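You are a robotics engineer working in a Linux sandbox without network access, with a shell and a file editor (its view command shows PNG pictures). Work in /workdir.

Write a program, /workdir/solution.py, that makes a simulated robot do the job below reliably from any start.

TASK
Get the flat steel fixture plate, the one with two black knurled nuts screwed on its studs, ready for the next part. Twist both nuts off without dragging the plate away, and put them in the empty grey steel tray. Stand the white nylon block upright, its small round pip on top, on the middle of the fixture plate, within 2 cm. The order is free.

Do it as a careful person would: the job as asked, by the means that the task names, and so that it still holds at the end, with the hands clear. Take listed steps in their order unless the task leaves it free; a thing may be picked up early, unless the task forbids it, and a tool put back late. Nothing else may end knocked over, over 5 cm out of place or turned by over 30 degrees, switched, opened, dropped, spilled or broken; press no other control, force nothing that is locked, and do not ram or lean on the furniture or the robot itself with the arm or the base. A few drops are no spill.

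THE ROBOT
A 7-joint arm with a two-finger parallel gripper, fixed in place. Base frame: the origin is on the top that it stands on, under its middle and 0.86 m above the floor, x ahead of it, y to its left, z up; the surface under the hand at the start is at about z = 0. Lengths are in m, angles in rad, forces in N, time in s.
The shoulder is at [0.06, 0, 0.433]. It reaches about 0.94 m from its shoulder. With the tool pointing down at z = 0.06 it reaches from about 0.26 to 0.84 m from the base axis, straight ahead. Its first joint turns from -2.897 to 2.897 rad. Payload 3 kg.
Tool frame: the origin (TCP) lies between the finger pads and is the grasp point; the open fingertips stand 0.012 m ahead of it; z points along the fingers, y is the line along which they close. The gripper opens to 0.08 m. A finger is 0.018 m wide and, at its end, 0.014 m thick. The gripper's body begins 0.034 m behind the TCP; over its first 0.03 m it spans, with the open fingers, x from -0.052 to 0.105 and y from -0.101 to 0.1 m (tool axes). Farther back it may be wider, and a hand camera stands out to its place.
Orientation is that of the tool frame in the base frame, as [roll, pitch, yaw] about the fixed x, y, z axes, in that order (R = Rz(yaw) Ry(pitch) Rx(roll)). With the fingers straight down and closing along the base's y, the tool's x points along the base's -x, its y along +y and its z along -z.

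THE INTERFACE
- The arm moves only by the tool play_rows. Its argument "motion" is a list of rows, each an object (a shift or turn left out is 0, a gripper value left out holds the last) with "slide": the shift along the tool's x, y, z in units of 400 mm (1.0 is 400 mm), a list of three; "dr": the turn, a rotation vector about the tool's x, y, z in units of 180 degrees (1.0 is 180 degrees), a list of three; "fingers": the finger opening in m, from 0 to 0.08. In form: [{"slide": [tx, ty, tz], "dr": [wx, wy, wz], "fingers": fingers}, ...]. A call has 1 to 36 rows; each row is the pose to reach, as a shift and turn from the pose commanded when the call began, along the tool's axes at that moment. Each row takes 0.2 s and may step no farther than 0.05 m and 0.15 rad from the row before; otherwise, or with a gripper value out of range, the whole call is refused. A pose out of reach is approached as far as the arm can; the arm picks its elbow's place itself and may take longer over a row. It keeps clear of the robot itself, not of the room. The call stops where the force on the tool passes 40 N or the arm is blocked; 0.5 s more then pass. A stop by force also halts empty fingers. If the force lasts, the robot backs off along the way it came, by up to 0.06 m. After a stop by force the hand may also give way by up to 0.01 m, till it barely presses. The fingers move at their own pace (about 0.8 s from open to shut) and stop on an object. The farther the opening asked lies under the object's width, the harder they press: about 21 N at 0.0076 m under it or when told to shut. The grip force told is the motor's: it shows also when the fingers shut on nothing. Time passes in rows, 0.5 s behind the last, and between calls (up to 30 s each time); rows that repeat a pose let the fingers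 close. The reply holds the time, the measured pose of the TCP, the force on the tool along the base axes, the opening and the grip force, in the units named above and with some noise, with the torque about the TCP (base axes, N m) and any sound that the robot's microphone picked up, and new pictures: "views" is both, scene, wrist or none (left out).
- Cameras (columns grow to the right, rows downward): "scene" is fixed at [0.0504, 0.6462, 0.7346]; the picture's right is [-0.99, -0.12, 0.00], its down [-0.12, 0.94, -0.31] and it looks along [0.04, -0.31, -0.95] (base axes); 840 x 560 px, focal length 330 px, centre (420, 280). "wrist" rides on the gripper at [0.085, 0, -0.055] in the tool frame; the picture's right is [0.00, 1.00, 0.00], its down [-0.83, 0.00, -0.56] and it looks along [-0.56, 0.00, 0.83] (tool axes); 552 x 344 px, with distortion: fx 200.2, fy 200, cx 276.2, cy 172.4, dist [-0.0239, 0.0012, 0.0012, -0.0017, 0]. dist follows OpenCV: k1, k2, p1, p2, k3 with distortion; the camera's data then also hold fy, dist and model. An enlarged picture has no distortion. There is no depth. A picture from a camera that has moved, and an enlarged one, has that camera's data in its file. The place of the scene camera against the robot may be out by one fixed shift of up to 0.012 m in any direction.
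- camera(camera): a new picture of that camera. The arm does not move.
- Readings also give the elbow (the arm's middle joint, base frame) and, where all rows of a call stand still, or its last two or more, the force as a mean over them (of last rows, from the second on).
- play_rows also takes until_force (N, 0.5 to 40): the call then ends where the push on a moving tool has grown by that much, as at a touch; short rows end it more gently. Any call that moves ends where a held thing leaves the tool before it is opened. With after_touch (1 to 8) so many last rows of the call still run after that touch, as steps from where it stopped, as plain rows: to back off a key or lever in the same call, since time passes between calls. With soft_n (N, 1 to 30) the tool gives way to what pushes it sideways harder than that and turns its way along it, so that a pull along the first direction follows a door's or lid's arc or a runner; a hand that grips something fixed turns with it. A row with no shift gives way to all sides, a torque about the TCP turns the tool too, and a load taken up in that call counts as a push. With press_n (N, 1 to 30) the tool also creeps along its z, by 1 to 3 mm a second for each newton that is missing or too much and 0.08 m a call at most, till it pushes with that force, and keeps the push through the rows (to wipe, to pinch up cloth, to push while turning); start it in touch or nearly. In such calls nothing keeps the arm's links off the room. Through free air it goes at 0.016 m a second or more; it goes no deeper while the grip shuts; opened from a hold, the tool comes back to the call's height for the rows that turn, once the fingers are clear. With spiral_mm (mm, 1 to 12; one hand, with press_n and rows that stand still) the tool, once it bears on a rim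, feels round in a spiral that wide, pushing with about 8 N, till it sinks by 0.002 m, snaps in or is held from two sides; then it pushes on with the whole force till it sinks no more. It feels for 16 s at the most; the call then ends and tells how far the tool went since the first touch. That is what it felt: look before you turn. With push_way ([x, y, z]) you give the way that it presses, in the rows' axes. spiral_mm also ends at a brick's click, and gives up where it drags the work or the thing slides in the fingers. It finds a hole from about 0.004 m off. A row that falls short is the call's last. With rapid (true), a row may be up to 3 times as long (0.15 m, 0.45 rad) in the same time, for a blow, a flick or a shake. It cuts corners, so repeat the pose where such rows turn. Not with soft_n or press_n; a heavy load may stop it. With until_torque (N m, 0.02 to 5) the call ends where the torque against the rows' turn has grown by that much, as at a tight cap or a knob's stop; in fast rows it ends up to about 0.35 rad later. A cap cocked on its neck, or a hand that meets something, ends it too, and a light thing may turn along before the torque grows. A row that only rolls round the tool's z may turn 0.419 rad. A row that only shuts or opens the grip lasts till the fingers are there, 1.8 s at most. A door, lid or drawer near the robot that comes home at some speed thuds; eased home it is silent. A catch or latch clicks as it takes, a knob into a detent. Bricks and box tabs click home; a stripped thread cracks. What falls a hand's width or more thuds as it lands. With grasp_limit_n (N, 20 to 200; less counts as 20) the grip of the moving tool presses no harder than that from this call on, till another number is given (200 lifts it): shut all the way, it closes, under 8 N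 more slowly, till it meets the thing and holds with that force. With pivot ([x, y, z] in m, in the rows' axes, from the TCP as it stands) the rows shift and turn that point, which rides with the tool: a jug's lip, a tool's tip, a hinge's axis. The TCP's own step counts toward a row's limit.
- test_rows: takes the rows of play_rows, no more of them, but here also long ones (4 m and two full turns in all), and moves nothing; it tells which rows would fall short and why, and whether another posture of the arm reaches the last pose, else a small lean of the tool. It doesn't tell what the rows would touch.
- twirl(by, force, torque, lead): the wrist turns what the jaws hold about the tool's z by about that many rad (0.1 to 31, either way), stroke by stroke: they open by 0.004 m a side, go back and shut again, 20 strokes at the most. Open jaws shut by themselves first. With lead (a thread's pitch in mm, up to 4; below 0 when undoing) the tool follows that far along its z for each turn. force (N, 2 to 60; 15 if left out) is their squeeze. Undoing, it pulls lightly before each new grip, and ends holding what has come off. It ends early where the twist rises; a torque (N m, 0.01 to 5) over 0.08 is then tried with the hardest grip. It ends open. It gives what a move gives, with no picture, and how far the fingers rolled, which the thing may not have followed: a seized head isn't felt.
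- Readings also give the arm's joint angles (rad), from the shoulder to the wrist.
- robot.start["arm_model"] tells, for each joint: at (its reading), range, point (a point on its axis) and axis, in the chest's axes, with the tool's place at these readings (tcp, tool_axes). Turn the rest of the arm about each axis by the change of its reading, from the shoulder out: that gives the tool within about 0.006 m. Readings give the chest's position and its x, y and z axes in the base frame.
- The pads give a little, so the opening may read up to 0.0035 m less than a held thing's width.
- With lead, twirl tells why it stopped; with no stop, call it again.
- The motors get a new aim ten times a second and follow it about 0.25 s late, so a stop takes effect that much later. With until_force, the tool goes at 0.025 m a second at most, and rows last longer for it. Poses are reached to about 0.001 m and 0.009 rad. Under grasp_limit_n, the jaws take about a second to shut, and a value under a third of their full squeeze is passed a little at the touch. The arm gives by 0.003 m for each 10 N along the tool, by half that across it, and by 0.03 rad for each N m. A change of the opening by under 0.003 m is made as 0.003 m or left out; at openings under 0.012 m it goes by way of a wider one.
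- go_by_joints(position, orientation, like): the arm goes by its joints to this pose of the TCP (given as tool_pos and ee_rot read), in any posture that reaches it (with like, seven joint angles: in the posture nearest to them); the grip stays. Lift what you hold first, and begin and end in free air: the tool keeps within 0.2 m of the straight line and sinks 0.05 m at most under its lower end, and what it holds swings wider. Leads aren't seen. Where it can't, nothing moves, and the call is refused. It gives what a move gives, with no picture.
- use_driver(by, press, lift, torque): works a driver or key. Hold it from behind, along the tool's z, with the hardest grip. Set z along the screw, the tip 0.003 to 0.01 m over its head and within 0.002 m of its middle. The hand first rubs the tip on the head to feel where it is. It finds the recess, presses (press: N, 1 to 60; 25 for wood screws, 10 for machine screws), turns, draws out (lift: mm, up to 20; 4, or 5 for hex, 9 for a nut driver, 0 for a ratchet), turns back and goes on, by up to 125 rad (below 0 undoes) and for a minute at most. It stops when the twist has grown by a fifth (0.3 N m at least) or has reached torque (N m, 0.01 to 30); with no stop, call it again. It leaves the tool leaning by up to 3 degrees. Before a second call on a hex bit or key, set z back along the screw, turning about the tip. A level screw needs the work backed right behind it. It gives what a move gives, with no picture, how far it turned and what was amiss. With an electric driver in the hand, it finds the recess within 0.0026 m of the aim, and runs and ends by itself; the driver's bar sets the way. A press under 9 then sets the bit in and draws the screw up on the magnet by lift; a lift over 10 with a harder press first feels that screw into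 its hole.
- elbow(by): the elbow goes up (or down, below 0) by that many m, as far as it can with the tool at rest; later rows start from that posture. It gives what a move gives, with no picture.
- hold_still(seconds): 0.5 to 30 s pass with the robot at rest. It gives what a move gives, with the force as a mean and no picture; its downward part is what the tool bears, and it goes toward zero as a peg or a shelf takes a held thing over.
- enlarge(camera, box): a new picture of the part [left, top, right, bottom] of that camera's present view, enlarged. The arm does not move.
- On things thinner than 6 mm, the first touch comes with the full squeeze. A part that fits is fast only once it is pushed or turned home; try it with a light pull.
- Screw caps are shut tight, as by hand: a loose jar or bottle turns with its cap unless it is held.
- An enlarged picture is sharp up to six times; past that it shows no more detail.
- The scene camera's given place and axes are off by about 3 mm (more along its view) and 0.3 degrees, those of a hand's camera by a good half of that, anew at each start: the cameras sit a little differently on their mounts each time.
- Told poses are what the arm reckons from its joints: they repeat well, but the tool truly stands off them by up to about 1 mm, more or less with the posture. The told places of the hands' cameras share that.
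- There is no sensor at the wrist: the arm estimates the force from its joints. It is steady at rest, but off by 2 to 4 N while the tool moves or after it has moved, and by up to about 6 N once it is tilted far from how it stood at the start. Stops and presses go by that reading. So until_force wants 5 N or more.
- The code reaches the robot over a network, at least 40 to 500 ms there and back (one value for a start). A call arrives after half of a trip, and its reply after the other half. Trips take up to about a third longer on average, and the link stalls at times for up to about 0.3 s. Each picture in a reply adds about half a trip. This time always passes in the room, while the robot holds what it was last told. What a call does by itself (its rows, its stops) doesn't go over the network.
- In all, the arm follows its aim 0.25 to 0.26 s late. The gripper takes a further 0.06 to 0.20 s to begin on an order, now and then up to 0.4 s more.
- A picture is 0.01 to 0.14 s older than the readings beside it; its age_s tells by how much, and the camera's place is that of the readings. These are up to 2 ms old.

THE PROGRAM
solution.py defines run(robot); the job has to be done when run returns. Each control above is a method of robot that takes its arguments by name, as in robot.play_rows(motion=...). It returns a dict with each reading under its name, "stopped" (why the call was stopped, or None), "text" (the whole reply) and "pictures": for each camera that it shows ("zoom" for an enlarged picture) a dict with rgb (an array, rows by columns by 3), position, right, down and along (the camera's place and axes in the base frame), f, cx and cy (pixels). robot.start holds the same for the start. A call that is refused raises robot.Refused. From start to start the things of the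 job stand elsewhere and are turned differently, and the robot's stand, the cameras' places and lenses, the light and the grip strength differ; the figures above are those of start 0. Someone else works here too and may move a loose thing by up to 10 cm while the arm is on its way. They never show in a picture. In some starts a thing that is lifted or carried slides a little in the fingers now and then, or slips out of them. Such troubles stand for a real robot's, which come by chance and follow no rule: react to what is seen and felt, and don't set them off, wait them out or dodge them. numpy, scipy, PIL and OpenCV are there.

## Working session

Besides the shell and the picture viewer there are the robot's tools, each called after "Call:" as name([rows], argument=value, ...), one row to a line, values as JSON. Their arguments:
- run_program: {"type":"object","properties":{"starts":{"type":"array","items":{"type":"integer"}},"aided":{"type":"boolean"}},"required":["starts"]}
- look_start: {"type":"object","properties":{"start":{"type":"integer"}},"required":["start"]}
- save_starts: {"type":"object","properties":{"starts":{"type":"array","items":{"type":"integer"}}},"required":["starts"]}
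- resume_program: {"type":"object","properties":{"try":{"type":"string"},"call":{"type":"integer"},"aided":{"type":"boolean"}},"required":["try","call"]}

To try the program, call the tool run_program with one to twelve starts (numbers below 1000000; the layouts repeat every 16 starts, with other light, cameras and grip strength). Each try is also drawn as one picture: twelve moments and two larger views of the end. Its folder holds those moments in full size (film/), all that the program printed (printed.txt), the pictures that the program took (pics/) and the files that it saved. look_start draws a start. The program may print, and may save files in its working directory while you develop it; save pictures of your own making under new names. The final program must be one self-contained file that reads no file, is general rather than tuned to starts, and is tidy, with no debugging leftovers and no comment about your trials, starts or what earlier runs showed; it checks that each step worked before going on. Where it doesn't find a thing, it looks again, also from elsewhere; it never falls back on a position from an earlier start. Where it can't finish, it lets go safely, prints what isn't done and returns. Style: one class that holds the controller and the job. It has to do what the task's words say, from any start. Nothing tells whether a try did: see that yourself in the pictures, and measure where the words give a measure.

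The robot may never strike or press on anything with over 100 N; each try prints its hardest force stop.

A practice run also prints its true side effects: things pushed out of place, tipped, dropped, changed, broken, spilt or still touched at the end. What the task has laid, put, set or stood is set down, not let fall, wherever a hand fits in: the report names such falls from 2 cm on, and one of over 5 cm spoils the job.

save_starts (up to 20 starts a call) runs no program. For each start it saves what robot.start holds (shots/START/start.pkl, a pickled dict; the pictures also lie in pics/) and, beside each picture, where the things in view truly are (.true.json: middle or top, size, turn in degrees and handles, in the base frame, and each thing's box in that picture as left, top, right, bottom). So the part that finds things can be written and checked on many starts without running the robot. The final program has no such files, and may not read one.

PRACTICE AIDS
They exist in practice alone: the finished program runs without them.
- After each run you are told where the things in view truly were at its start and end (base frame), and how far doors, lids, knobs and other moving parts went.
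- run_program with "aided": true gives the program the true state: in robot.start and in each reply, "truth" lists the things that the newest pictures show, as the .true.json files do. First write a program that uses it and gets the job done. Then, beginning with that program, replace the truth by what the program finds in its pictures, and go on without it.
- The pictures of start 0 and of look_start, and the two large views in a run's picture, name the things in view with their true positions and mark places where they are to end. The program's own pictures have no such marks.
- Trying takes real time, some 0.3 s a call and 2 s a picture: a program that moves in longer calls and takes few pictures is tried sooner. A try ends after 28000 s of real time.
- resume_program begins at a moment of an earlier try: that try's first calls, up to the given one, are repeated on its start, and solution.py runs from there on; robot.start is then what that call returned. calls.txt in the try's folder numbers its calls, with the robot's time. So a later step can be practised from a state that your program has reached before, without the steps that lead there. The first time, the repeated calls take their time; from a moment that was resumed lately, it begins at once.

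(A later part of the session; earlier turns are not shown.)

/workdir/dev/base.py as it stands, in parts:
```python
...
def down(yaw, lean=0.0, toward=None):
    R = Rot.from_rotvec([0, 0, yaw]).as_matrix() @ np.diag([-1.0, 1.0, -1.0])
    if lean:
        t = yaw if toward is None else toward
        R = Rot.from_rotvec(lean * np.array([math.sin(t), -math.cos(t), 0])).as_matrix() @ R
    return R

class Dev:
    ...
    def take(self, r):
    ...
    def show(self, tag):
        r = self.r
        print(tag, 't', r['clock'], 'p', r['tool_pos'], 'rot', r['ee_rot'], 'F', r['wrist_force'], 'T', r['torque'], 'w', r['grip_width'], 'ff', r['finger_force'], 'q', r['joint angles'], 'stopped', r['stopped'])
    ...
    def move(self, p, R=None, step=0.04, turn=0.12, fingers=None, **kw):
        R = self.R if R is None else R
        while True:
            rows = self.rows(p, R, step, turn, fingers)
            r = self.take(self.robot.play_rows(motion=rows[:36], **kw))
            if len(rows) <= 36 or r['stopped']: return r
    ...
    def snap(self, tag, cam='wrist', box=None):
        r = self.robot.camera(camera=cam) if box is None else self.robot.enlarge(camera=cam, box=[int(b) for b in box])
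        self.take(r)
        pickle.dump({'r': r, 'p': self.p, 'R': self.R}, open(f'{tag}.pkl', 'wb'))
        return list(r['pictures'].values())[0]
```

Call:
run_program(starts=[0], aided=true)

```text
start 0: the program ran to its end; ended at 139 s after 20 calls; force stops 0; side effects: none; picture: runs/003_start0/film.png
truly, at the start (base frame, m): fixture plate middle [0.403, 0.403, 0.023], turned 45.0 degrees; arbor tray top [0.58, 0.58, 0.004], turned 45.0 degrees; nylon blank middle [0.387, 0.699, 0.022], turned 45.0 degrees; knurled nut middle [0.375, 0.375, 0.038], turned 45.0 degrees; knurled nut middle [0.431, 0.431, 0.038], turned 45.0 degrees; front bush middle [0.156, 0.41, 0.027], slid to 0.0 (shut 0.0, open 0.016); steel link middle [0.167, 0.421, 0.011], turned 45.0 degrees; press ram middle [-0.014, 0.368, 0.243], slid to 0.0 (shut 0.0, open 0.06); rear bush middle [0.092, 0.474, 0.027], slid to 0.0 (shut 0.0, open 0.016); steel link middle [0.103, 0.485, 0.011], turned 45.0 degrees; press lever middle [-0.031, 0.458, 0.326], turned to 0.0 degrees (shut 0.0, open 150.0); arbor tray middle [0.58, 0.58, 0.02], turned 45.0 degrees
truly, at the end (base frame, m): fixture plate middle [0.403, 0.403, 0.023], turned 45.0 degrees; arbor tray top [0.58, 0.58, 0.004], turned 45.0 degrees; nylon blank middle [0.387, 0.699, 0.022], turned 45.0 degrees; knurled nut middle [0.375, 0.374, 0.045], turned 46.0 degrees; knurled nut middle [0.432, 0.431, 0.038], turned 45.0 degrees; steel link middle [0.167, 0.421, 0.011], turned 45.0 degrees; front bush middle [0.156, 0.41, 0.027], slid to 0.0 (shut 0.0, open 0.016); arbor tray middle [0.58, 0.58, 0.02], turned 45.0 degrees; steel link middle [0.103, 0.485, 0.011], turned 45.0 degrees; rear bush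 middle [0.092, 0.474, 0.027], slid to 0.0 (shut 0.0, open 0.016); collet chuck middle [0.318, 0.714, 0.042], turned 45.0 degrees; collet middle [0.318, 0.714, 0.072], turned 65.0 degrees; collet nut middle [0.318, 0.714, 0.083], turned 45.0 degrees; collet middle [0.12, 0.636, 0.024], turned 45.0 degrees; collet tray middle [0.134, 0.686, 0.01], turned 45.0 degrees; aluminium pip middle [0.541, 0.746, 0.044], slid to -0.0 (shut 0.0, open 0.005)
truly, parts that move: front bush slides from 0 (shut) to 16 (open) mm: 0 at the start, 0 to 0 on the way, 0 at the end; press ram slides from 0 (shut) to 60 (open) mm: 0 at the start, 0 to 0 on the way, 0 at the end; rear bush slides from 0 (shut) to 16 (open) mm: 0 at the start, 0 to 0 on the way, 0 at the end; press lever turns from 0 (shut) to 150 (open) degrees: 0 at the start, 0 to 0 on the way, 0 at the end; nylon pip slides from 0 (shut) to 5 (open) mm: -0 at the start, -0 to -0 on the way, -0 at the end; aluminium pip slides from 0 (shut) to 5 (open) mm: -0 at the start, -0 to -0 on the way, -0 at the end
448], 'ee_rot': [3.131, 0.012, 0.798], 'wrist_force': [2.1, 1.4, -1.4], 'mean force': [2.06, 1.43, -1.28], 'torque': [-0.19, 0.31, 0.13], 'grip_width': 0.0425, 'finger_force': 0.0, 'joint angles': [0.185, 0.848, 0.534, 2.19, -1.157, 0.443, -2.258], 'elbow': [0.3311, 0.0939, 0.5891], 'chest position': [0.0, -0.0001, 0.433], 'chest axes': [[1.0, 0.0, 0.0], [0.0, 1.0, 0.0], [0.0, 0.0, 1.0]], 'fingers rolled': -6.283, 'strokes': 3}
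[{'name': 'fixture plate', 'centre': [0.403, 0.403, 0.023], 'size': [0.14, 0.09, 0.045], 'yaw': 45.0, 'tilt': 0, 'foot_top_z': [0.0, 0.045]}, {'name': 'knurled nut', 'centre': [0.375, 0.374, 0.043], 'size': [0.028, 0.028, 0.02], 'yaw': 46.0, 'tilt': 0, 'foot_top_z': [0.033, 0.053]}, {'name': 'knurled nut', 'centre': [0.432, 0.431, 0.038], 'size': [0.028, 0.028, 0.02], 'yaw': 45.0, 'tilt': 0, 'foot_top_z': [0.028, 0.048]}, {'name': 'collet nut', 'centre': [0.318, 0.714, 0.083], 'size': [0.062, 0.062, 0.033], 'yaw': 45.0, 'tilt': 0, 'foot_top_z': [0.066, 0.099]}]
clock: 138.2
tool_pos: [0.3754, 0.3751, 0.0468]
ee_rot: [3.129, 0.011, 0.801]
wrist_force: [1.1, 1.1, -1.0]
mean force: [1.12, 1.17, -0.94]
torque: [0.01, 0.18, 0.06]
grip_width: 0.0425
finger_force: 0.1
joint angles: [0.182, 0.845, 0.539, 2.19, -1.161, 0.449, -2.26]
elbow: [0.3309, 0.0931, 0.5902]
chest position: [0.0, -0.0001, 0.433]
chest axes: [[1.0, 0.0, 0.0], [0.0, 1.0, 0.0], [0.0, 0.0, 1.0]]
fingers rolled: -6.283
strokes: 3
{'stopped': None, 'clock': 138.2, 'tool_pos': [0.3754, 0.3751, 0.0468], 'ee_rot': [3.129, 0.011, 0.801], 'wrist_force': [1.1, 1.1, -1.0], 'mean force': [1.12, 1.17, -0.94], 'torque': [0.01, 0.18, 0.06], 'grip_width': 0.0425, 'finger_force': 0.1, 'joint angles': [0.182, 0.845, 0.539, 2.19, -1.161, 0.449, -2.26], 'elbow': [0.3309, 0.0931, 0.5902], 'chest position': [0.0, -0.0001, 0.433], 'chest axes': [[1.0, 0.0, 0.0], [0.0, 1.0, 0.0], [0.0, 0.0, 1.0]], 'fingers rolled': -6.283, 'strokes': 3}
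[{'name': 'fixture plate', 'centre': [0.403, 0.403, 0.023], 'size': [0.14, 0.09, 0.045], 'yaw': 45.0, 'tilt': 0, 'foot_top_z': [0.0, 0.045]}, {'name': 'knurled nut', 'centre': [0.375, 0.374, 0.045], 'size': [0.028, 0.028, 0.02], 'yaw': 46.0, 'tilt': 0, 'foot_top_z': [0.035, 0.055]}, {'name': 'knurled nut', 'centre': [0.432, 0.431, 0.038], 'size': [0.028, 0.028, 0.02], 'yaw': 45.0, 'tilt': 0, 'foot_top_z': [0.028, 0.048]}, {'name': 'collet nut', 'centre': [0.318, 0.714, 0.083], 'size': [0.062, 0.062, 0.033], 'yaw': 45.0, 'tilt': 0, 'foot_top_z': [0.066, 0.099]}]
```

```bash
cd /workdir/runs/003_start0; ls . pics; cat calls.txt | cut -c1-200; grep -v "^{'stopped\|^\[{'name" printed.txt | cut -c1-400 | head -90; grep -o "'knurled nut', 'centre': [^]]*]" printed.txt
```

```text
.:
a.pkl
a_z.pkl
b.pkl
b_z.pkl
c.pkl
c_z.pkl
calls.txt
d.pkl
e0.pkl
e1.pkl
e2.pkl
e3.pkl
film
film.png
pics
printed.txt
solution.py

pics:
000_scene.json
000_scene.png
000_wrist.json
000_wrist.png
002_wrist.json
002_wrist.png
003_zoom.json
003_zoom.png
006_wrist.json
006_wrist.png
007_zoom.json
007_zoom.png
010_wrist.json
010_wrist.png
011_zoom.json
011_zoom.png
014_wrist.json
014_wrist.png
017_wrist.json
017_wrist.png
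020_wrist.json
020_wrist.png
023_wrist.json
023_wrist.png
026_wrist.json
026_wrist.png
1 2.3 s play_rows
2 2.7 s camera
3 3.4 s enlarge
4 5.9 s play_rows
5 6.4 s camera
6 7.1 s enlarge
7 8.7 s play_rows
8 10.3 s play_rows
9 10.7 s camera
10 11.3 s enlarge
11 14.8 s play_rows
12 15.3 s camera
13 39.6 s twirl
14 40.0 s camera
15 72.7 s twirl
16 73.0 s camera
17 105.5 s twirl
18 106.0 s camera
19 138.2 s twirl
20 138.6 s camera
over t 2.3 p [0.4312, 0.4314, 0.2492] rot [3.14, -0.002, -2.349] F [0.9, 0.0, -0.9] T [0.06, 0.16, -0.06] w 0.0799 ff 0.2 q [0.738, 0.326, 0.124, 2.149, -0.059, 0.672, 0.108] stopped None
dict_keys(['position', 'right', 'down', 'along', 'f', 'cx', 'cy', 'fy', 'dist', 'model', 'age_s', 'rgb'])
{'position': array([0.371 , 0.3707, 0.3053]), 'right': array([-0.7102,  0.704 ,  0.0025]), 'down': array([0.5837, 0.5869, 0.5611]), 'along': array([ 0.3936,  0.4   , -0.8277]), 'f': 387.8, 'cx': 274.6, 'cy': 347.0, 'age_s': 0.045, 'rgb': (347, 552, 3)}
clock: 2.3
tool_pos: [0.4312, 0.4314, 0.2492]
ee_rot: [3.14, -0.002, -2.349]
wrist_force: [0.9, 0.0, -0.9]
torque: [0.06, 0.16, -0.06]
grip_width: 0.0799
finger_force: 0.2
joint angles: [0.738, 0.326, 0.124, 2.149, -0.059, 0.672, 0.108]
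elbow: [0.1851, 0.128, 0.7062]
joints allow a turn about the tool's z of: [2.094, -4.363]
chest position: [0.0, -0.0001, 0.433]
chest axes: [[1.0, 0.0, 0.0], [0.0, 1.0, 0.0], [0.0, 0.0, 1.0]]
low t 5.9 p [0.3041, 0.305, 0.0501] rot [3.138, 0.002, -2.361] F [2.3, -0.8, 1.2] T [0.04, 0.4, 0.03] w 0.0799 ff 0.1 q [0.874, 0.606, -0.016, 2.606, -0.168, -0.073, 0.248] stopped None
abovenut t 10.3 p [0.3744, 0.376, 0.1002] rot [3.138, -0.005, -2.352] F [1.0, 0.5, -1.7] T [-0.05, 0.21, -0.04] w 0.0799 ff 0.1 q [0.782, 0.541, 0.07, 2.363, -0.136, 0.244, 0.183] stopped None
atnut t 14.8 p [0.375, 0.3745, 0.0398] rot [-3.14, 0.005, -2.351] F [1.7, 0.3, 0.4] T [-0.06, 0.28, 0.14] w 0.05 ff 0.1 q [0.82, 0.719, 0.024, 2.295, -0.154, 0.126, 0.202] stopped None
clock: 39.6
tool_pos: [0.3741, 0.3745, 0.0413]
ee_rot: [-3.141, 0.002, 0.791]
wrist_force: [2.0, 0.7, -0.6]
mean force: [2.02, 0.69, -0.63]
torque: [-0.05, 0.31, 0.03]
grip_width: 0.0425
finger_force: 0.1
joint angles: [0.218, 0.843, 0.496, 2.192, -1.147, 0.4, -2.253]
elbow: [0.329, 0.0999, 0.5891]
chest position: [0.0, -0.0001, 0.433]
chest axes: [[1.0, 0.0, 0.0], [0.0, 1.0, 0.0], [0.0, 0.0, 1.0]]
fingers rolled: -6.283
strokes: 3
clock: 72.7
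tool_pos: [0.3745, 0.375, 0.0431]
ee_rot: [3.136, 0.009, 0.794]
wrist_force: [2.4, 0.2, 0.7]
mean force: [2.41, 0.24, 0.69]
torque: [-0.05, 0.4, 0.02]
grip_width: 0.0425
finger_force: 0.1
joint angles: [0.195, 0.848, 0.522, 2.189, -1.152, 0.429, -2.258]
elbow: [0.331, 0.0951, 0.588]
chest position: [0.0, -0.0001, 0.433]
chest axes: [[1.0, 0.0, 0.0], [0.0, 1.0, 0.0], [0.0, 0.0, 1.0]]
fingers rolled: -6.283
strokes: 3
clock: 105.5
tool_pos: [0.3747, 0.3745, 0.0448]
ee_rot: [3.131, 0.012, 0.798]
wrist_force: [2.1, 1.4, -1.4]
mean force: [2.06, 1.43, -1.28]
torque: [-0.19, 0.31, 0.13]
grip_width: 0.0425
finger_force: 0.0
joint angles: [0.185, 0.848, 0.534, 2.19, -1.157, 0.443, -2.258]
elbow: [0.3311, 0.0939, 0.5891]
chest position: [0.0, -0.0001, 0.433]
chest axes: [[1.0, 0.0, 0.0], [0.0, 1.0, 0.0], [0.0, 0.0, 1.0]]
fingers rolled: -6.283
strokes: 3
clock: 138.2
tool_pos: [0.3754, 0.3751, 0.0468]
ee_rot: [3.129, 0.011, 0.801]
wrist_force: [1.1, 1.1, -1.0]
mean force: [1.12, 1.17, -0.94]
torque: [0.01, 0.18, 0.06]
grip_width: 0.0425
finger_force: 0.1
joint angles: [0.182, 0.845, 0.539, 2.19, -1.161, 0.449, -2.26]
elbow: [0.3309, 0.0931, 0.5902]
chest position: [0.0, -0.0001, 0.433]
chest axes: [[1.0, 0.0, 0.0], [0.0, 1.0, 0.0], [0.0, 0.0, 1.0]]
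fingers rolled: -6.283
strokes: 3
'knurled nut', 'centre': [0.375, 0.375, 0.038]
'knurled nut', 'centre': [0.431, 0.431, 0.038]
'knurled nut', 'centre': [0.375, 0.374, 0.04]
'knurled nut', 'centre': [0.431, 0.431, 0.038]
'knurled nut', 'centre': [0.375, 0.374, 0.042]
'knurled nut', 'centre': [0.431, 0.431, 0.038]
'knurled nut', 'centre': [0.375, 0.374, 0.043]
'knurled nut', 'centre': [0.432, 0.431, 0.038]
'knurled nut', 'centre': [0.375, 0.374, 0.045]
'knurled nut', 'centre': [0.432, 0.431, 0.038]
```

```bash
cd /workdir; cat > dev/sheet.py <<'E'
import sys, numpy as np
from PIL import Image, ImageDraw
out, cols = sys.argv[1], int(sys.argv[2])
ims=[Image.open(f).convert('RGB') for f in sys.argv[3:]]
W=max(i.width for i in ims); H=max(i.height for i in ims)
rows=-(-len(ims)//cols)
S=Image.new('RGB',(W*cols,H*rows))
for k,(i,f) in enumerate(zip(ims,sys.argv[3:])):
    ImageDraw.Draw(i).text((3,3),f[-28:],fill=(255,255,0))
    S.paste(i,(W*(k%cols),H*(k//cols)))
S.save(out); print([i.size for i in ims])
E
cd runs/003_start0/pics; python3 /workdir/dev/sheet.py /workdir/view/a.png 3 002_wrist.png 003_zoom.png 006_wrist.png 007_zoom.png 010_wrist.png 011_zoom.png 014_wrist.png 026_wrist.png
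```

```text
[(552, 344), (552, 347), (552, 344), (552, 347), (552, 344), (552, 347), (552, 344), (552, 344)]
```

View /workdir/view/a.png

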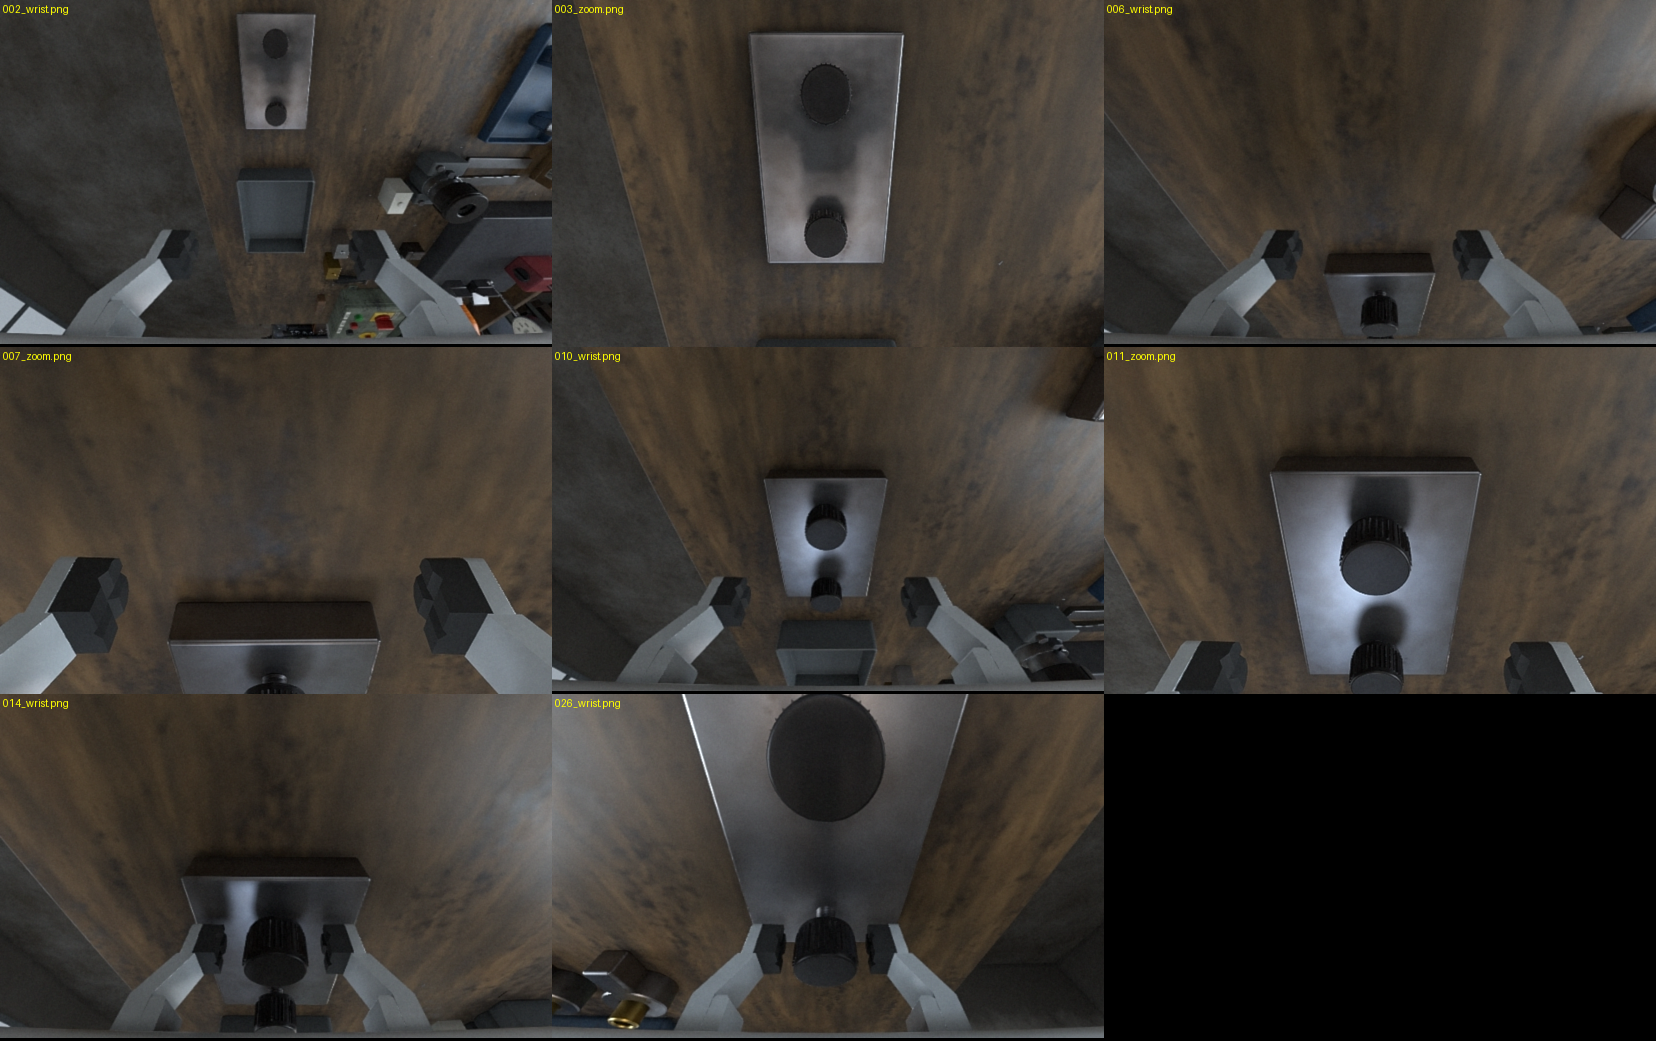

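```bash
cd /workdir; cat > dev/e2.py <<'E'
def run(robot):
    d = Dev(robot)
    for i in range(3):
        r = d.take(robot.twirl(by=-25, force=15, lead=-1.75)); print({k:x for k,x in r.items() if k not in ('text','pictures','truth')}); print(r['text'][-200:])
        d.snap(f'e{i}')
        print([(t['name'],t['centre'],t.get('yaw')) for t in d.last_truth if 'nut' in t['name'] or 'plate' in t['name']])
        if d.r['finger_force']>5: break
    d.move(d.p+[0,0,0.03], until_force=8); d.show('lift'); d.snap('f')
    print([(t['name'],t['centre'],t.get('yaw')) for t in d.last_truth if 'nut' in t['name'] or 'plate' in t['name']])
    d.move(d.p+[0,0,0.05], down(math.pi/4)); d.show('lift'); d.snap('g'); d.snap('g_z', box=[176,60,376,260]); d.snap('g_z2', box=[216,220,336,300])
E
cat dev/base.py dev/e2.py > solution.py
```

```text
(no output)
```

Call:
resume_program(try="003_start0", call=20, aided=true)

```text
start 0: the program ran to its end; ended at 217 s after 8 calls; force stops 0; side effects: fixture nut is still touched; picture: runs/004_start0/film.png
truly, at the start (base frame, m): fixture plate middle [0.403, 0.403, 0.023], turned 45.0 degrees; arbor tray top [0.58, 0.58, 0.004], turned 45.0 degrees; nylon blank middle [0.387, 0.699, 0.022], turned 45.0 degrees; knurled nut middle [0.375, 0.375, 0.038], turned 45.0 degrees; knurled nut middle [0.431, 0.431, 0.038], turned 45.0 degrees; front bush middle [0.156, 0.41, 0.027], slid to 0.0 (shut 0.0, open 0.016); steel link middle [0.167, 0.421, 0.011], turned 45.0 degrees; press ram middle [-0.014, 0.368, 0.243], slid to 0.0 (shut 0.0, open 0.06); rear bush middle [0.092, 0.474, 0.027], slid to 0.0 (shut 0.0, open 0.016); steel link middle [0.103, 0.485, 0.011], turned 45.0 degrees; press lever middle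 [-0.031, 0.458, 0.326], turned to 0.0 degrees (shut 0.0, open 150.0); arbor tray middle [0.58, 0.58, 0.02], turned 45.0 degrees
truly, at the end (base frame, m): fixture plate middle [0.404, 0.403, 0.023], turned 45.0 degrees; arbor tray top [0.58, 0.58, 0.004], turned 45.0 degrees; nylon blank middle [0.387, 0.699, 0.022], turned 45.0 degrees; knurled nut middle [0.375, 0.375, 0.095], turned -50.0 degrees; knurled nut middle [0.432, 0.431, 0.038], turned 45.0 degrees; steel link middle [0.167, 0.421, 0.011], turned 45.0 degrees; front bush middle [0.156, 0.41, 0.027], slid to 0.0 (shut 0.0, open 0.016); arbor tray middle [0.58, 0.58, 0.02], turned 45.0 degrees; steel link middle [0.103, 0.485, 0.011], turned 45.0 degrees; rear bush middle [0.092, 0.474, 0.027], slid to 0.0 (shut 0.0, open 0.016); collet nut middle [0.318, 0.714, 0.083], turned 45.0 degrees; collet middle [0.318, 0.714, 0.072], turned 65.0 degrees; collet chuck middle [0.318, 0.714, 0.042], turned 45.0 degrees; collet middle [0.12, 0.636, 0.024], turned 45.0 degrees; collet tray middle [0.134, 0.686, 0.01], turned 45.0 degrees; aluminium pip middle [0.541, 0.746, 0.044], slid to -0.0 (shut 0.0, open 0.005)
truly, parts that move: front bush slides from 0 (shut) to 16 (open) mm: 0 at the start, 0 to 0 on the way, 0 at the end; press ram slides from 0 (shut) to 60 (open) mm: 0 at the start, 0 to 0 on the way, 0 at the end; rear bush slides from 0 (shut) to 16 (open) mm: 0 at the start, 0 to 0 on the way, 0 at the end; press lever turns from 0 (shut) to 150 (open) degrees: 0 at the start, 0 to 0 on the way, 0 at the end; nylon pip slides from 0 (shut) to 5 (open) mm: -0 at the start, -0 to -0 on the way, -0 at the end; aluminium pip slides from 0 (shut) to 5 (open) mm: -0 at the start, -0 to -0 on the way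, -0 at the end
{'stopped': 'it has come off its thread and is still held', 'clock': 209.8, 'tool_pos': [0.375, 0.3754, 0.0561], 'ee_rot': [3.133, 0.012, 1.857], 'wrist_force': [1.1, 0.5, -2.1], 'torque': [0.02, 0.15, 0.04], 'grip_width': 0.0274, 'finger_force': 20.7, 'joint angles': [0.065, 0.876, 0.654, 2.199, -1.264, 0.527, -3.262], 'elbow': [0.341, 0.069, 0.5849], 'chest position': [0.0, -0.0001, 0.433], 'chest axes': [[1.0, 0.0, 0.0], [0.0, 1.0, 0.0], [0.0, 0.0, 1.0]], 'fingers rolled': -16.755, 'strokes': 6}
, 0.5849]
chest position: [0.0, -0.0001, 0.433]
chest axes: [[1.0, 0.0, 0.0], [0.0, 1.0, 0.0], [0.0, 0.0, 1.0]]
fingers rolled: -16.755
strokes: 6
stopped: it has come off its thread and is still held
[('fixture plate', [0.404, 0.403, 0.023], 45.0), ('knurled nut', [0.375, 0.375, 0.054], -74.0), ('knurled nut', [0.432, 0.431, 0.038], 45.0), ('collet nut', [0.318, 0.714, 0.083], 45.0)]
lift t 212.6 p [0.3751, 0.3747, 0.0861] rot [3.133, 0.012, 1.859] F [1.0, 0.5, -1.4] T [-0.03, 0.16, -0.05] w 0.0274 ff 20.9 q [0.014, 0.805, 0.716, 2.248, -1.196, 0.55, -3.309] stopped None
[('fixture plate', [0.404, 0.403, 0.023], 45.0), ('knurled nut', [0.375, 0.374, 0.084], -74.0), ('knurled nut', [0.432, 0.431, 0.038], 45.0), ('collet nut', [0.318, 0.714, 0.083], 45.0)]
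lift t 215.3 p [0.3752, 0.375, 0.0973] rot [3.137, 0.016, 2.276] F [0.2, -0.1, -0.9] T [0.05, 0.12, -0.04] w 0.0274 ff 20.8 q [-0.393, 1.246, 1.136, 2.238, -1.581, 1.045, -3.639] stopped None
```

```bash
cd /workdir/runs/004_start0/pics; ls; python3 /workdir/dev/sheet.py /workdir/view/a.png 3 $(ls *.png | tail -5)
```

```text
027_wrist.json
027_wrist.png
030_wrist.json
030_wrist.png
032_wrist.json
032_wrist.png
034_wrist.json
034_wrist.png
035_zoom.json
035_zoom.png
036_zoom.json
036_zoom.png
[(552, 344), (552, 344), (552, 344), (552, 347), (552, 347)]
```

View /workdir/view/a.png

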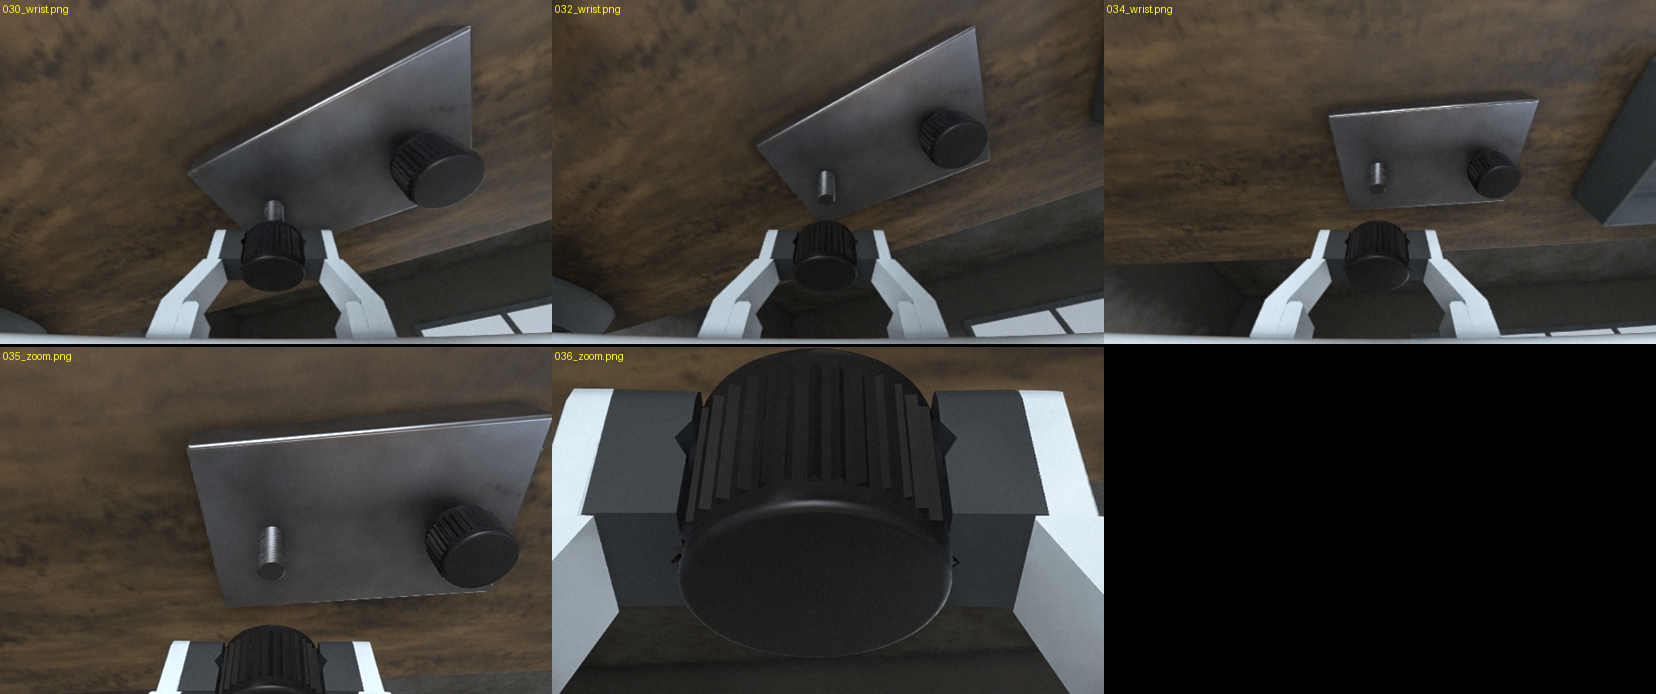

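```bash
cd /workdir; cat >> dev/base.py <<'E'
    def yaw_lean(self):
        z = self.R[:, 2]
        ax = np.cross([0, 0, -1.0], z); s = np.linalg.norm(ax)
        lv = ax / s * math.atan2(s, -z[2]) if s > 1e-9 else np.zeros(3)
        F = Rot.from_rotvec(-lv).as_matrix() @ self.R
        yaw = math.atan2(-F[1, 0], -F[0, 0])
        guess = math.atan2(self.p[1], self.p[0] - 0.06) - self.r['joint angles'][6]
        yaw += 2 * math.pi * round((guess - yaw) / (2 * math.pi))
        return yaw, lv
    def go(self, p, yaw, lean=0.0, toward=0.0, step=0.045, fingers=None, **kw):
        lv1 = lean * np.array([math.sin(toward), -math.cos(toward), 0])
        while True:
            y0, lv0 = self.yaw_lean()
            n = max(1, math.ceil(np.linalg.norm(p - self.p) / step), math.ceil(math.hypot(yaw - y0, np.linalg.norm(lv1 - lv0)) / 0.135))
            rows = []
            for i in range(1, n + 1):
                t = i / n
                if abs(yaw - y0) * t > 2.9 or i > 36: break
                R = Rot.from_rotvec(lv0 + t * (lv1 - lv0)).as_matrix() @ down(y0 + t * (yaw - y0))
                row = {'slide': list(self.R.T @ (p - self.p) * t / 0.4), 'dr': list(Rot.from_matrix(self.R.T @ R).as_rotvec() / math.pi)}
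                if fingers is not None: row['fingers'] = fingers
                rows.append(row)
            r = self.take(self.robot.play_rows(motion=rows, **kw))
            if len(rows) == n or r['stopped']: return r
    def box_of(self, centre, half):
        """zoom box round a point"""
        cam = self.p + self.R @ np.array([0.085, 0, -0.055])
        A = np.array([[0, 1, 0], [-0.8275, 0, -0.5615], [-0.5615, 0, 0.8275]]) @ self.R.T
        q = A @ (np.asarray(centre) - cam)
        x, y = 276 + 200 * q[0] / q[2], 172 + 200 * q[1] / q[2]
        w = min(275, 200 * half / q[2]); h = w * 344 / 552
        x = min(max(x, w), 552 - w); y = min(max(y, h), 344 - h)
        return [x - w, y - h, x + w, y + h]
    def thing(self, name):
        for t in list(getattr(self, 'last_truth', [])) + list(self.first_truth):
            if t['name'] == name and 'centre' in t: return t
E
cat > dev/e3.py <<'E'
def run(robot):
    d = Dev(robot); d.first_truth = d.last_truth
    z = np.array([0, 0, 1.])
    d.show('start')
    if d.p[0] < 0.2:
        d.go(d.p + [0.12, 0, 0], 0.0, until_force=6); d.show('escape')
        if d.r['stopped']:
            print(d.r['text']); d.snap('stuck'); d.snap('stuck_s', cam='scene'); return
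    if d.p[0] < 0.33:
        d.go(np.array([0.35, d.p[1], 0.35]), 0.0); d.show('out')
    d.go(np.array([0.42, 0.22, 0.36]), 0.5); d.show('lookout')
    d.snap('look')
    pl = d.thing('fixture plate'); yaw = math.radians(pl['yaw']); P = np.array(pl['centre']) * [1, 1, 0]
    u = np.array([math.cos(yaw), math.sin(yaw), 0]); v = np.array([-u[1], u[0], 0])
    d.go(P - 0.02 * u + 0.05 * v + 0.32 * z, yaw); d.show('over'); d.snap('over')
    d.snap('over_t', box=d.box_of(P + 0.25 * u, 0.26))
    d.go(P + 0.0 * u + 0.16 * z, yaw); d.show('plate'); d.snap('plate'); d.snap('plate_z', box=d.box_of(P + 0.02 * z, 0.16))
    d.go(P + 0.12 * u + 0.2 * z, yaw); d.snap('tray')
    b = np.array(d.thing('nylon blank')['centre']) * [1, 1, 0]
    az = math.atan2(b[1], b[0] - 0.06); r = np.array([math.cos(az), math.sin(az), 0]); s = np.array([-r[1], r[0], 0])
    back = max(0.0, np.linalg.norm(b[:2] - [0.06, 0]) + 0.02 - 0.77)
    for k, (a, c) in enumerate([(-0.04, 0.0), (-0.04, -0.05), (0.02, 0.0), (-0.04, 0.05), (-0.10, 0.0)]):
        d.go(b + (a - back) * r + c * s + 0.25 * z, az); d.show(f'b{k}')
        d.snap(f'b{k}', box=d.box_of(b + 0.03 * z, 0.27))
    d.snap('bw')
    t = robot.test_rows(motion=[{'slide': [0, 0, 0.55]}]); print({k: x for k, x in t.items()})
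    t = robot.test_rows(motion=[{'slide': [-0.5, 0, 0.55]}]); print({k: x for k, x in t.items()})
E
cat dev/base.py dev/e3.py > solution.py
```

```text
(no output)
```

Call:
run_program(starts=[2,26,44,12,1,23,5,16,15,9,4,11], aided=true)

```text
start 2: the program ran to its end; ended at 23 s after 25 calls; force stops 0; side effects: none; picture: runs/005_start2/film.png
truly, at the start (base frame, m): fixture plate middle [0.403, 0.403, 0.023], turned 45.0 degrees; arbor tray top [0.58, 0.58, 0.004], turned 45.0 degrees; nylon blank middle [0.364, 0.496, 0.022], turned 45.0 degrees; press lever middle [-0.031, 0.458, 0.326], turned to 0.0 degrees (shut 0.0, open 150.0); press ram middle [-0.014, 0.368, 0.243], slid to 0.0 (shut 0.0, open 0.06); rear bush middle [0.092, 0.474, 0.027], slid to 0.0 (shut 0.0, open 0.016); steel link middle [0.103, 0.485, 0.011], turned 45.0 degrees; front bush middle [0.156, 0.41, 0.027], slid to 0.0 (shut 0.0, open 0.016); steel link middle [0.167, 0.421, 0.011], turned 45.0 degrees; collet middle [0.12, 0.636, 0.024], turned 45.0 degrees; end mill middle [-0.021, 0.714, 0.055], turned 45.0 degrees; collet middle [0.093, 0.68, 0.024], turned 85.0 degrees; measuring jug middle [-0.145, 0.689, 0.073], turned -45.0 degrees; end mill middle [0.011, 0.746, 0.057], turned 45.0 degrees; collet tray middle [0.134, 0.686, 0.01], turned 45.0 degrees; end mill middle [0.043, 0.778, 0.059], turned 45.0 degrees
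truly, at the end (base frame, m): fixture plate middle [0.403, 0.403, 0.023], turned 45.0 degrees; arbor tray top [0.58, 0.58, 0.004], turned 45.0 degrees; nylon blank middle [0.364, 0.496, 0.022], turned 45.0 degrees; knurled nut middle [0.375, 0.375, 0.038], turned 45.0 degrees; nylon pip middle [0.364, 0.496, 0.044], slid to -0.0 (shut 0.0, open 0.005); knurled nut middle [0.431, 0.431, 0.038], turned 45.0 degrees; front bush middle [0.156, 0.41, 0.027], slid to 0.0 (shut 0.0, open 0.016); steel link middle [0.167, 0.421, 0.011], turned 45.0 degrees; rear bush middle [0.092, 0.474, 0.027], slid to 0.0 (shut 0.0, open 0.016); steel link middle [0.103, 0.485, 0.011], turned 45.0 degrees; press ram middle [-0.014, 0.368, 0.243], slid to 0.0 (shut 0.0, open 0.06); collet nut middle [0.318, 0.714, 0.083], turned 45.0 degrees; collet middle [0.318, 0.714, 0.072], turned 65.0 degrees; press lever middle [-0.031, 0.458, 0.326], turned to 0.0 degrees (shut 0.0, open 150.0); collet chuck middle [0.318, 0.714, 0.042], turned 45.0 degrees; collet middle [0.12, 0.636, 0.024], turned 45.0 degrees
truly, parts that move: press lever turns from 0 (shut) to 150 (open) degrees: 0 at the start, 0 to 0 on the way, 0 at the end; press ram slides from 0 (shut) to 60 (open) mm: 0 at the start, 0 to 0 on the way, 0 at the end; rear bush slides from 0 (shut) to 16 (open) mm: 0 at the start, 0 to 0 on the way, 0 at the end; front bush slides from 0 (shut) to 16 (open) mm: 0 at the start, 0 to 0 on the way, 0 at the end; nylon pip slides from 0 (shut) to 5 (open) mm: -0 at the start, -0 to -0 on the way, -0 at the end; aluminium pip slides from 0 (shut) to 5 (open) mm: -0 at the start, -0 to -0 on the way, -0 at the end
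tre': [0.12, 0.636, 0.024], 'size': [0.033, 0.033, 0.04], 'yaw': 45.0, 'tilt': 0, 'foot_top_z': [0.004, 0.044]}], 'pictures': {}}
{'stopped': None, 'text': 'every row is in reach', 'every row is in reach': '', 'truth': [{'name': 'fixture plate', 'centre': [0.403, 0.403, 0.023], 'size': [0.14, 0.09, 0.045], 'yaw': 45.0, 'tilt': 0, 'foot_top_z': [0.0, 0.045]}, {'name': 'arbor tray', 'top': [0.58, 0.58, 0.004], 'size': [0.194, 0.124], 'yaw': 45.0}, {'name': 'nylon blank', 'centre': [0.364, 0.496, 0.022], 'size': [0.05, 0.03, 0.044], 'yaw': 45.0, 'tilt': 0, 'foot_top_z': [0.0, 0.044]}, {'name': 'knurled nut', 'centre': [0.375, 0.375, 0.038], 'size': [0.028, 0.028, 0.02], 'yaw': 45.0, 'tilt': 0, 'foot_top_z': [0.028, 0.048]}, {'name': 'nylon pip', 'centre': [0.364, 0.496, 0.044], 'moves': 'slides', 'axis': [0.0, 0.0, -1.0], 'now': -0.0, 'shut_open': [0.0, 0.005]}, {'name': 'knurled nut', 'centre': [0.431, 0.431, 0.038], 'size': [0.028, 0.028, 0.02], 'yaw': 45.0, 'tilt': 0, 'foot_top_z': [0.028, 0.048]}, {'name': 'front bush', 'centre': [0.156, 0.41, 0.027], 'moves': 'slides', 'axis': [0.0, 0.0, -1.0], 'now': 0.0, 'shut_open': [0.0, 0.016]}, {'name': 'steel link', 'centre': [0.167, 0.421, 0.011], 'size': [0.088, 0.056, 0.022], 'yaw': 45.0, 'tilt': 0, 'foot_top_z': [0.0, 0.022]}, {'name': 'rear bush', 'centre': [0.092, 0.474, 0.027], 'moves': 'slides', 'axis': [0.0, 0.0, -1.0], 'now': 0.0, 'shut_open': [0.0, 0.016]}, {'name': 'steel link', 'centre': [0.103, 0.485, 0.011], 'size': [0.088, 0.056, 0.022], 'yaw': 45.0, 'tilt': 0, 'foot_top_z': [0.0, 0.022]}, {'name': 'press ram', 'centre': [-0.014, 0.368, 0.243], 'moves': 'slides', 'axis': [0.0, 0.0, -1.0], 'now': 0.0, 'shut_open': [0.0, 0.06]}, {'name': 'collet nut', 'centre': [0.318, 0.714, 0.083], 'size': [0.062, 0.062, 0.033],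 'yaw': 45.0, 'tilt': 0, 'foot_top_z': [0.066, 0.099]}, {'name': 'collet', 'centre': [0.318, 0.714, 0.072], 'size': [0.033, 0.033, 0.04], 'yaw': 65.0, 'tilt': 0, 'foot_top_z': [0.052, 0.092]}, {'name': 'press lever', 'centre': [-0.031, 0.458, 0.326], 'handles': [[-0.078, 0.506, 0.475]], 'moves': 'turns', 'axis': [0.71, 0.71, 0.0], 'pivot': [0.003, 0.424, 0.22], 'now': 0.0, 'shut_open': [0.0, 150.0]}, {'name': 'collet chuck', 'centre': [0.318, 0.714, 0.042], 'size': [0.053, 0.054, 0.076], 'yaw': 45.0, 'tilt': 0, 'foot_top_z': [0.004, 0.08]}, {'name': 'collet', 'centre': [0.12, 0.636, 0.024], 'size': [0.033, 0.033, 0.04], 'yaw': 45.0, 'tilt': 0, 'foot_top_z': [0.004, 0.044]}], 'pictures': {}}

start 26: the program ran to its end; ended at 26 s after 25 calls; force stops 0; side effects: none; picture: runs/005_start26/film.png
truly, at the start (base frame, m): fixture plate middle [0.474, 0.474, 0.023], turned 45.0 degrees; arbor tray top [0.651, 0.65, 0.004], turned 45.0 degrees; nylon blank middle [0.328, 0.597, 0.022], turned 45.0 degrees; press lever middle [0.04, 0.529, 0.326], turned to 0.0 degrees (shut 0.0, open 150.0); press ram middle [0.057, 0.438, 0.243], slid to 0.0 (shut 0.0, open 0.06); rear bush middle [0.163, 0.544, 0.027], slid to 0.0 (shut 0.0, open 0.016); steel link middle [0.174, 0.556, 0.011], turned 45.0 degrees; front bush middle [0.226, 0.481, 0.027], slid to 0.0 (shut 0.0, open 0.016); steel link middle [0.238, 0.492, 0.011], turned 45.0 degrees; collet middle [0.191, 0.707, 0.024], turned 45.0 degrees; end mill middle [0.05, 0.785, 0.055], turned 45.0 degrees; collet middle [0.164, 0.751, 0.024], turned 85.0 degrees; measuring jug middle [-0.074, 0.76, 0.073], turned -45.0 degrees; end mill middle [0.081, 0.817, 0.057], turned 45.0 degrees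; collet tray middle [0.205, 0.757, 0.01], turned 45.0 degrees; end mill middle [0.113, 0.848, 0.059], turned 45.0 degrees
truly, at the end (base frame, m): fixture plate middle [0.474, 0.474, 0.023], turned 45.0 degrees; arbor tray top [0.651, 0.65, 0.004], turned 45.0 degrees; nylon blank middle [0.328, 0.597, 0.022], turned 45.0 degrees; nylon pip middle [0.328, 0.597, 0.044], slid to -0.0 (shut 0.0, open 0.005); front bush middle [0.226, 0.481, 0.027], slid to 0.0 (shut 0.0, open 0.016); press ram middle [0.057, 0.438, 0.243], slid to 0.0 (shut 0.0, open 0.06); steel link middle [0.238, 0.492, 0.011], turned 45.0 degrees; press lever middle [0.04, 0.529, 0.326], turned to 0.0 degrees (shut 0.0, open 150.0); rear bush middle [0.163, 0.544, 0.027], slid to 0.0 (shut 0.0, open 0.016); steel link middle [0.174, 0.556, 0.011], turned 45.0 degrees; knurled nut middle [0.446, 0.445, 0.038], turned 45.0 degrees; knurled nut middle [0.502, 0.502, 0.038], turned 45.0 degrees; collet middle [0.191, 0.707, 0.024], turned 45.0 degrees; collet nut middle [0.389, 0.785, 0.083], turned 45.0 degrees; collet middle [0.389, 0.785, 0.072], turned 65.0 degrees; collet middle [0.164, 0.751, 0.024], turned 85.0 degrees
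truly, parts that move: press lever turns from 0 (shut) to 150 (open) degrees: 0 at the start, 0 to 0 on the way, 0 at the end; press ram slides from 0 (shut) to 60 (open) mm: 0 at the start, 0 to 0 on the way, 0 at the end; rear bush slides from 0 (shut) to 16 (open) mm: 0 at the start, 0 to 0 on the way, 0 at the end; front bush slides from 0 (shut) to 16 (open) mm: 0 at the start, 0 to 0 on the way, 0 at the end; nylon pip slides from 0 (shut) to 5 (open) mm: -0 at the start, -0 to -0 on the way, -0 at the end; middle bench drawer slides from 0 (shut) to 360 (open) mm: 0 at the start, 0 to 0 on the way, 0 at the end; aluminium pip slides from 0 (shut) to 5 (open) mm: -0 at the start, -0 to -0 on the way, -0 at the end
 'centre': [0.164, 0.751, 0.024], 'size': [0.033, 0.033, 0.04], 'yaw': 85.0, 'tilt': 0, 'foot_top_z': [0.004, 0.044]}], 'pictures': {}}
{'stopped': None, 'text': 'every row is in reach', 'every row is in reach': '', 'truth': [{'name': 'fixture plate', 'centre': [0.474, 0.474, 0.023], 'size': [0.14, 0.09, 0.045], 'yaw': 45.0, 'tilt': 0, 'foot_top_z': [0.0, 0.045]}, {'name': 'arbor tray', 'top': [0.651, 0.65, 0.004], 'size': [0.194, 0.124], 'yaw': 45.0}, {'name': 'nylon blank', 'centre': [0.328, 0.597, 0.022], 'size': [0.05, 0.03, 0.044], 'yaw': 45.0, 'tilt': 0, 'foot_top_z': [0.0, 0.044]}, {'name': 'nylon pip', 'centre': [0.328, 0.597, 0.044], 'moves': 'slides', 'axis': [0.0, 0.0, -1.0], 'now': -0.0, 'shut_open': [0.0, 0.005]}, {'name': 'front bush', 'centre': [0.226, 0.481, 0.027], 'moves': 'slides', 'axis': [0.0, 0.0, -1.0], 'now': 0.0, 'shut_open': [0.0, 0.016]}, {'name': 'press ram', 'centre': [0.057, 0.438, 0.243], 'moves': 'slides', 'axis': [0.0, 0.0, -1.0], 'now': 0.0, 'shut_open': [0.0, 0.06]}, {'name': 'steel link', 'centre': [0.238, 0.492, 0.011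], 'size': [0.088, 0.056, 0.022], 'yaw': 45.0, 'tilt': 0, 'foot_top_z': [0.0, 0.022]}, {'name': 'press lever', 'centre': [0.04, 0.529, 0.326], 'handles': [[-0.008, 0.576, 0.475]], 'moves': 'turns', 'axis': [0.71, 0.71, 0.0], 'pivot': [0.074, 0.495, 0.22], 'now': 0.0, 'shut_open': [0.0, 150.0]}, {'name': 'rear bush', 'centre': [0.163, 0.544, 0.027], 'moves': 'slides', 'axis': [0.0, 0.0, -1.0], 'now': 0.0, 'shut_open': [0.0, 0.016]}, {'name': 'steel link', 'centre': [0.174, 0.556, 0.011], 'size': [0.088, 0.056, 0.022], 'yaw': 45.0, 'tilt': 0, 'foot_top_z': [0.0, 0.022]}, {'name': 'knurled nut', 'centre': [0.446, 0.445, 0.038], 'size': [0.028, 0.028, 0.02], 'yaw': 45.0, 'tilt': 0, 'foot_top_z': [0.028, 0.048]}, {'name': 'knurled nut', 'centre': [0.502, 0.502, 0.038], 'size': [0.028, 0.028, 0.02], 'yaw': 45.0, 'tilt': 0, 'foot_top_z': [0.028, 0.048]}, {'name': 'collet', 'centre': [0.191, 0.707, 0.024], 'size': [0.033, 0.033, 0.04], 'yaw': 45.0, 'tilt': 0, 'foot_top_z': [0.004, 0.044]}, {'name': 'collet nut', 'centre': [0.389, 0.785, 0.083], 'size': [0.062, 0.062, 0.033], 'yaw': 45.0, 'tilt': 0, 'foot_top_z': [0.066, 0.099]}, {'name': 'collet', 'centre': [0.389, 0.785, 0.072], 'size': [0.033, 0.033, 0.04], 'yaw': 65.0, 'tilt': 0, 'foot_top_z': [0.052, 0.092]}, {'name': 'collet', 'centre': [0.164, 0.751, 0.024], 'size': [0.033, 0.033, 0.04], 'yaw': 85.0, 'tilt': 0, 'foot_top_z': [0.004, 0.044]}], 'pictures': {}}

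start 44: the program ran to its end; ended at 3 s after 3 calls; force stops 0; side effects: press lever is still touched; picture: runs/005_start44/film.png
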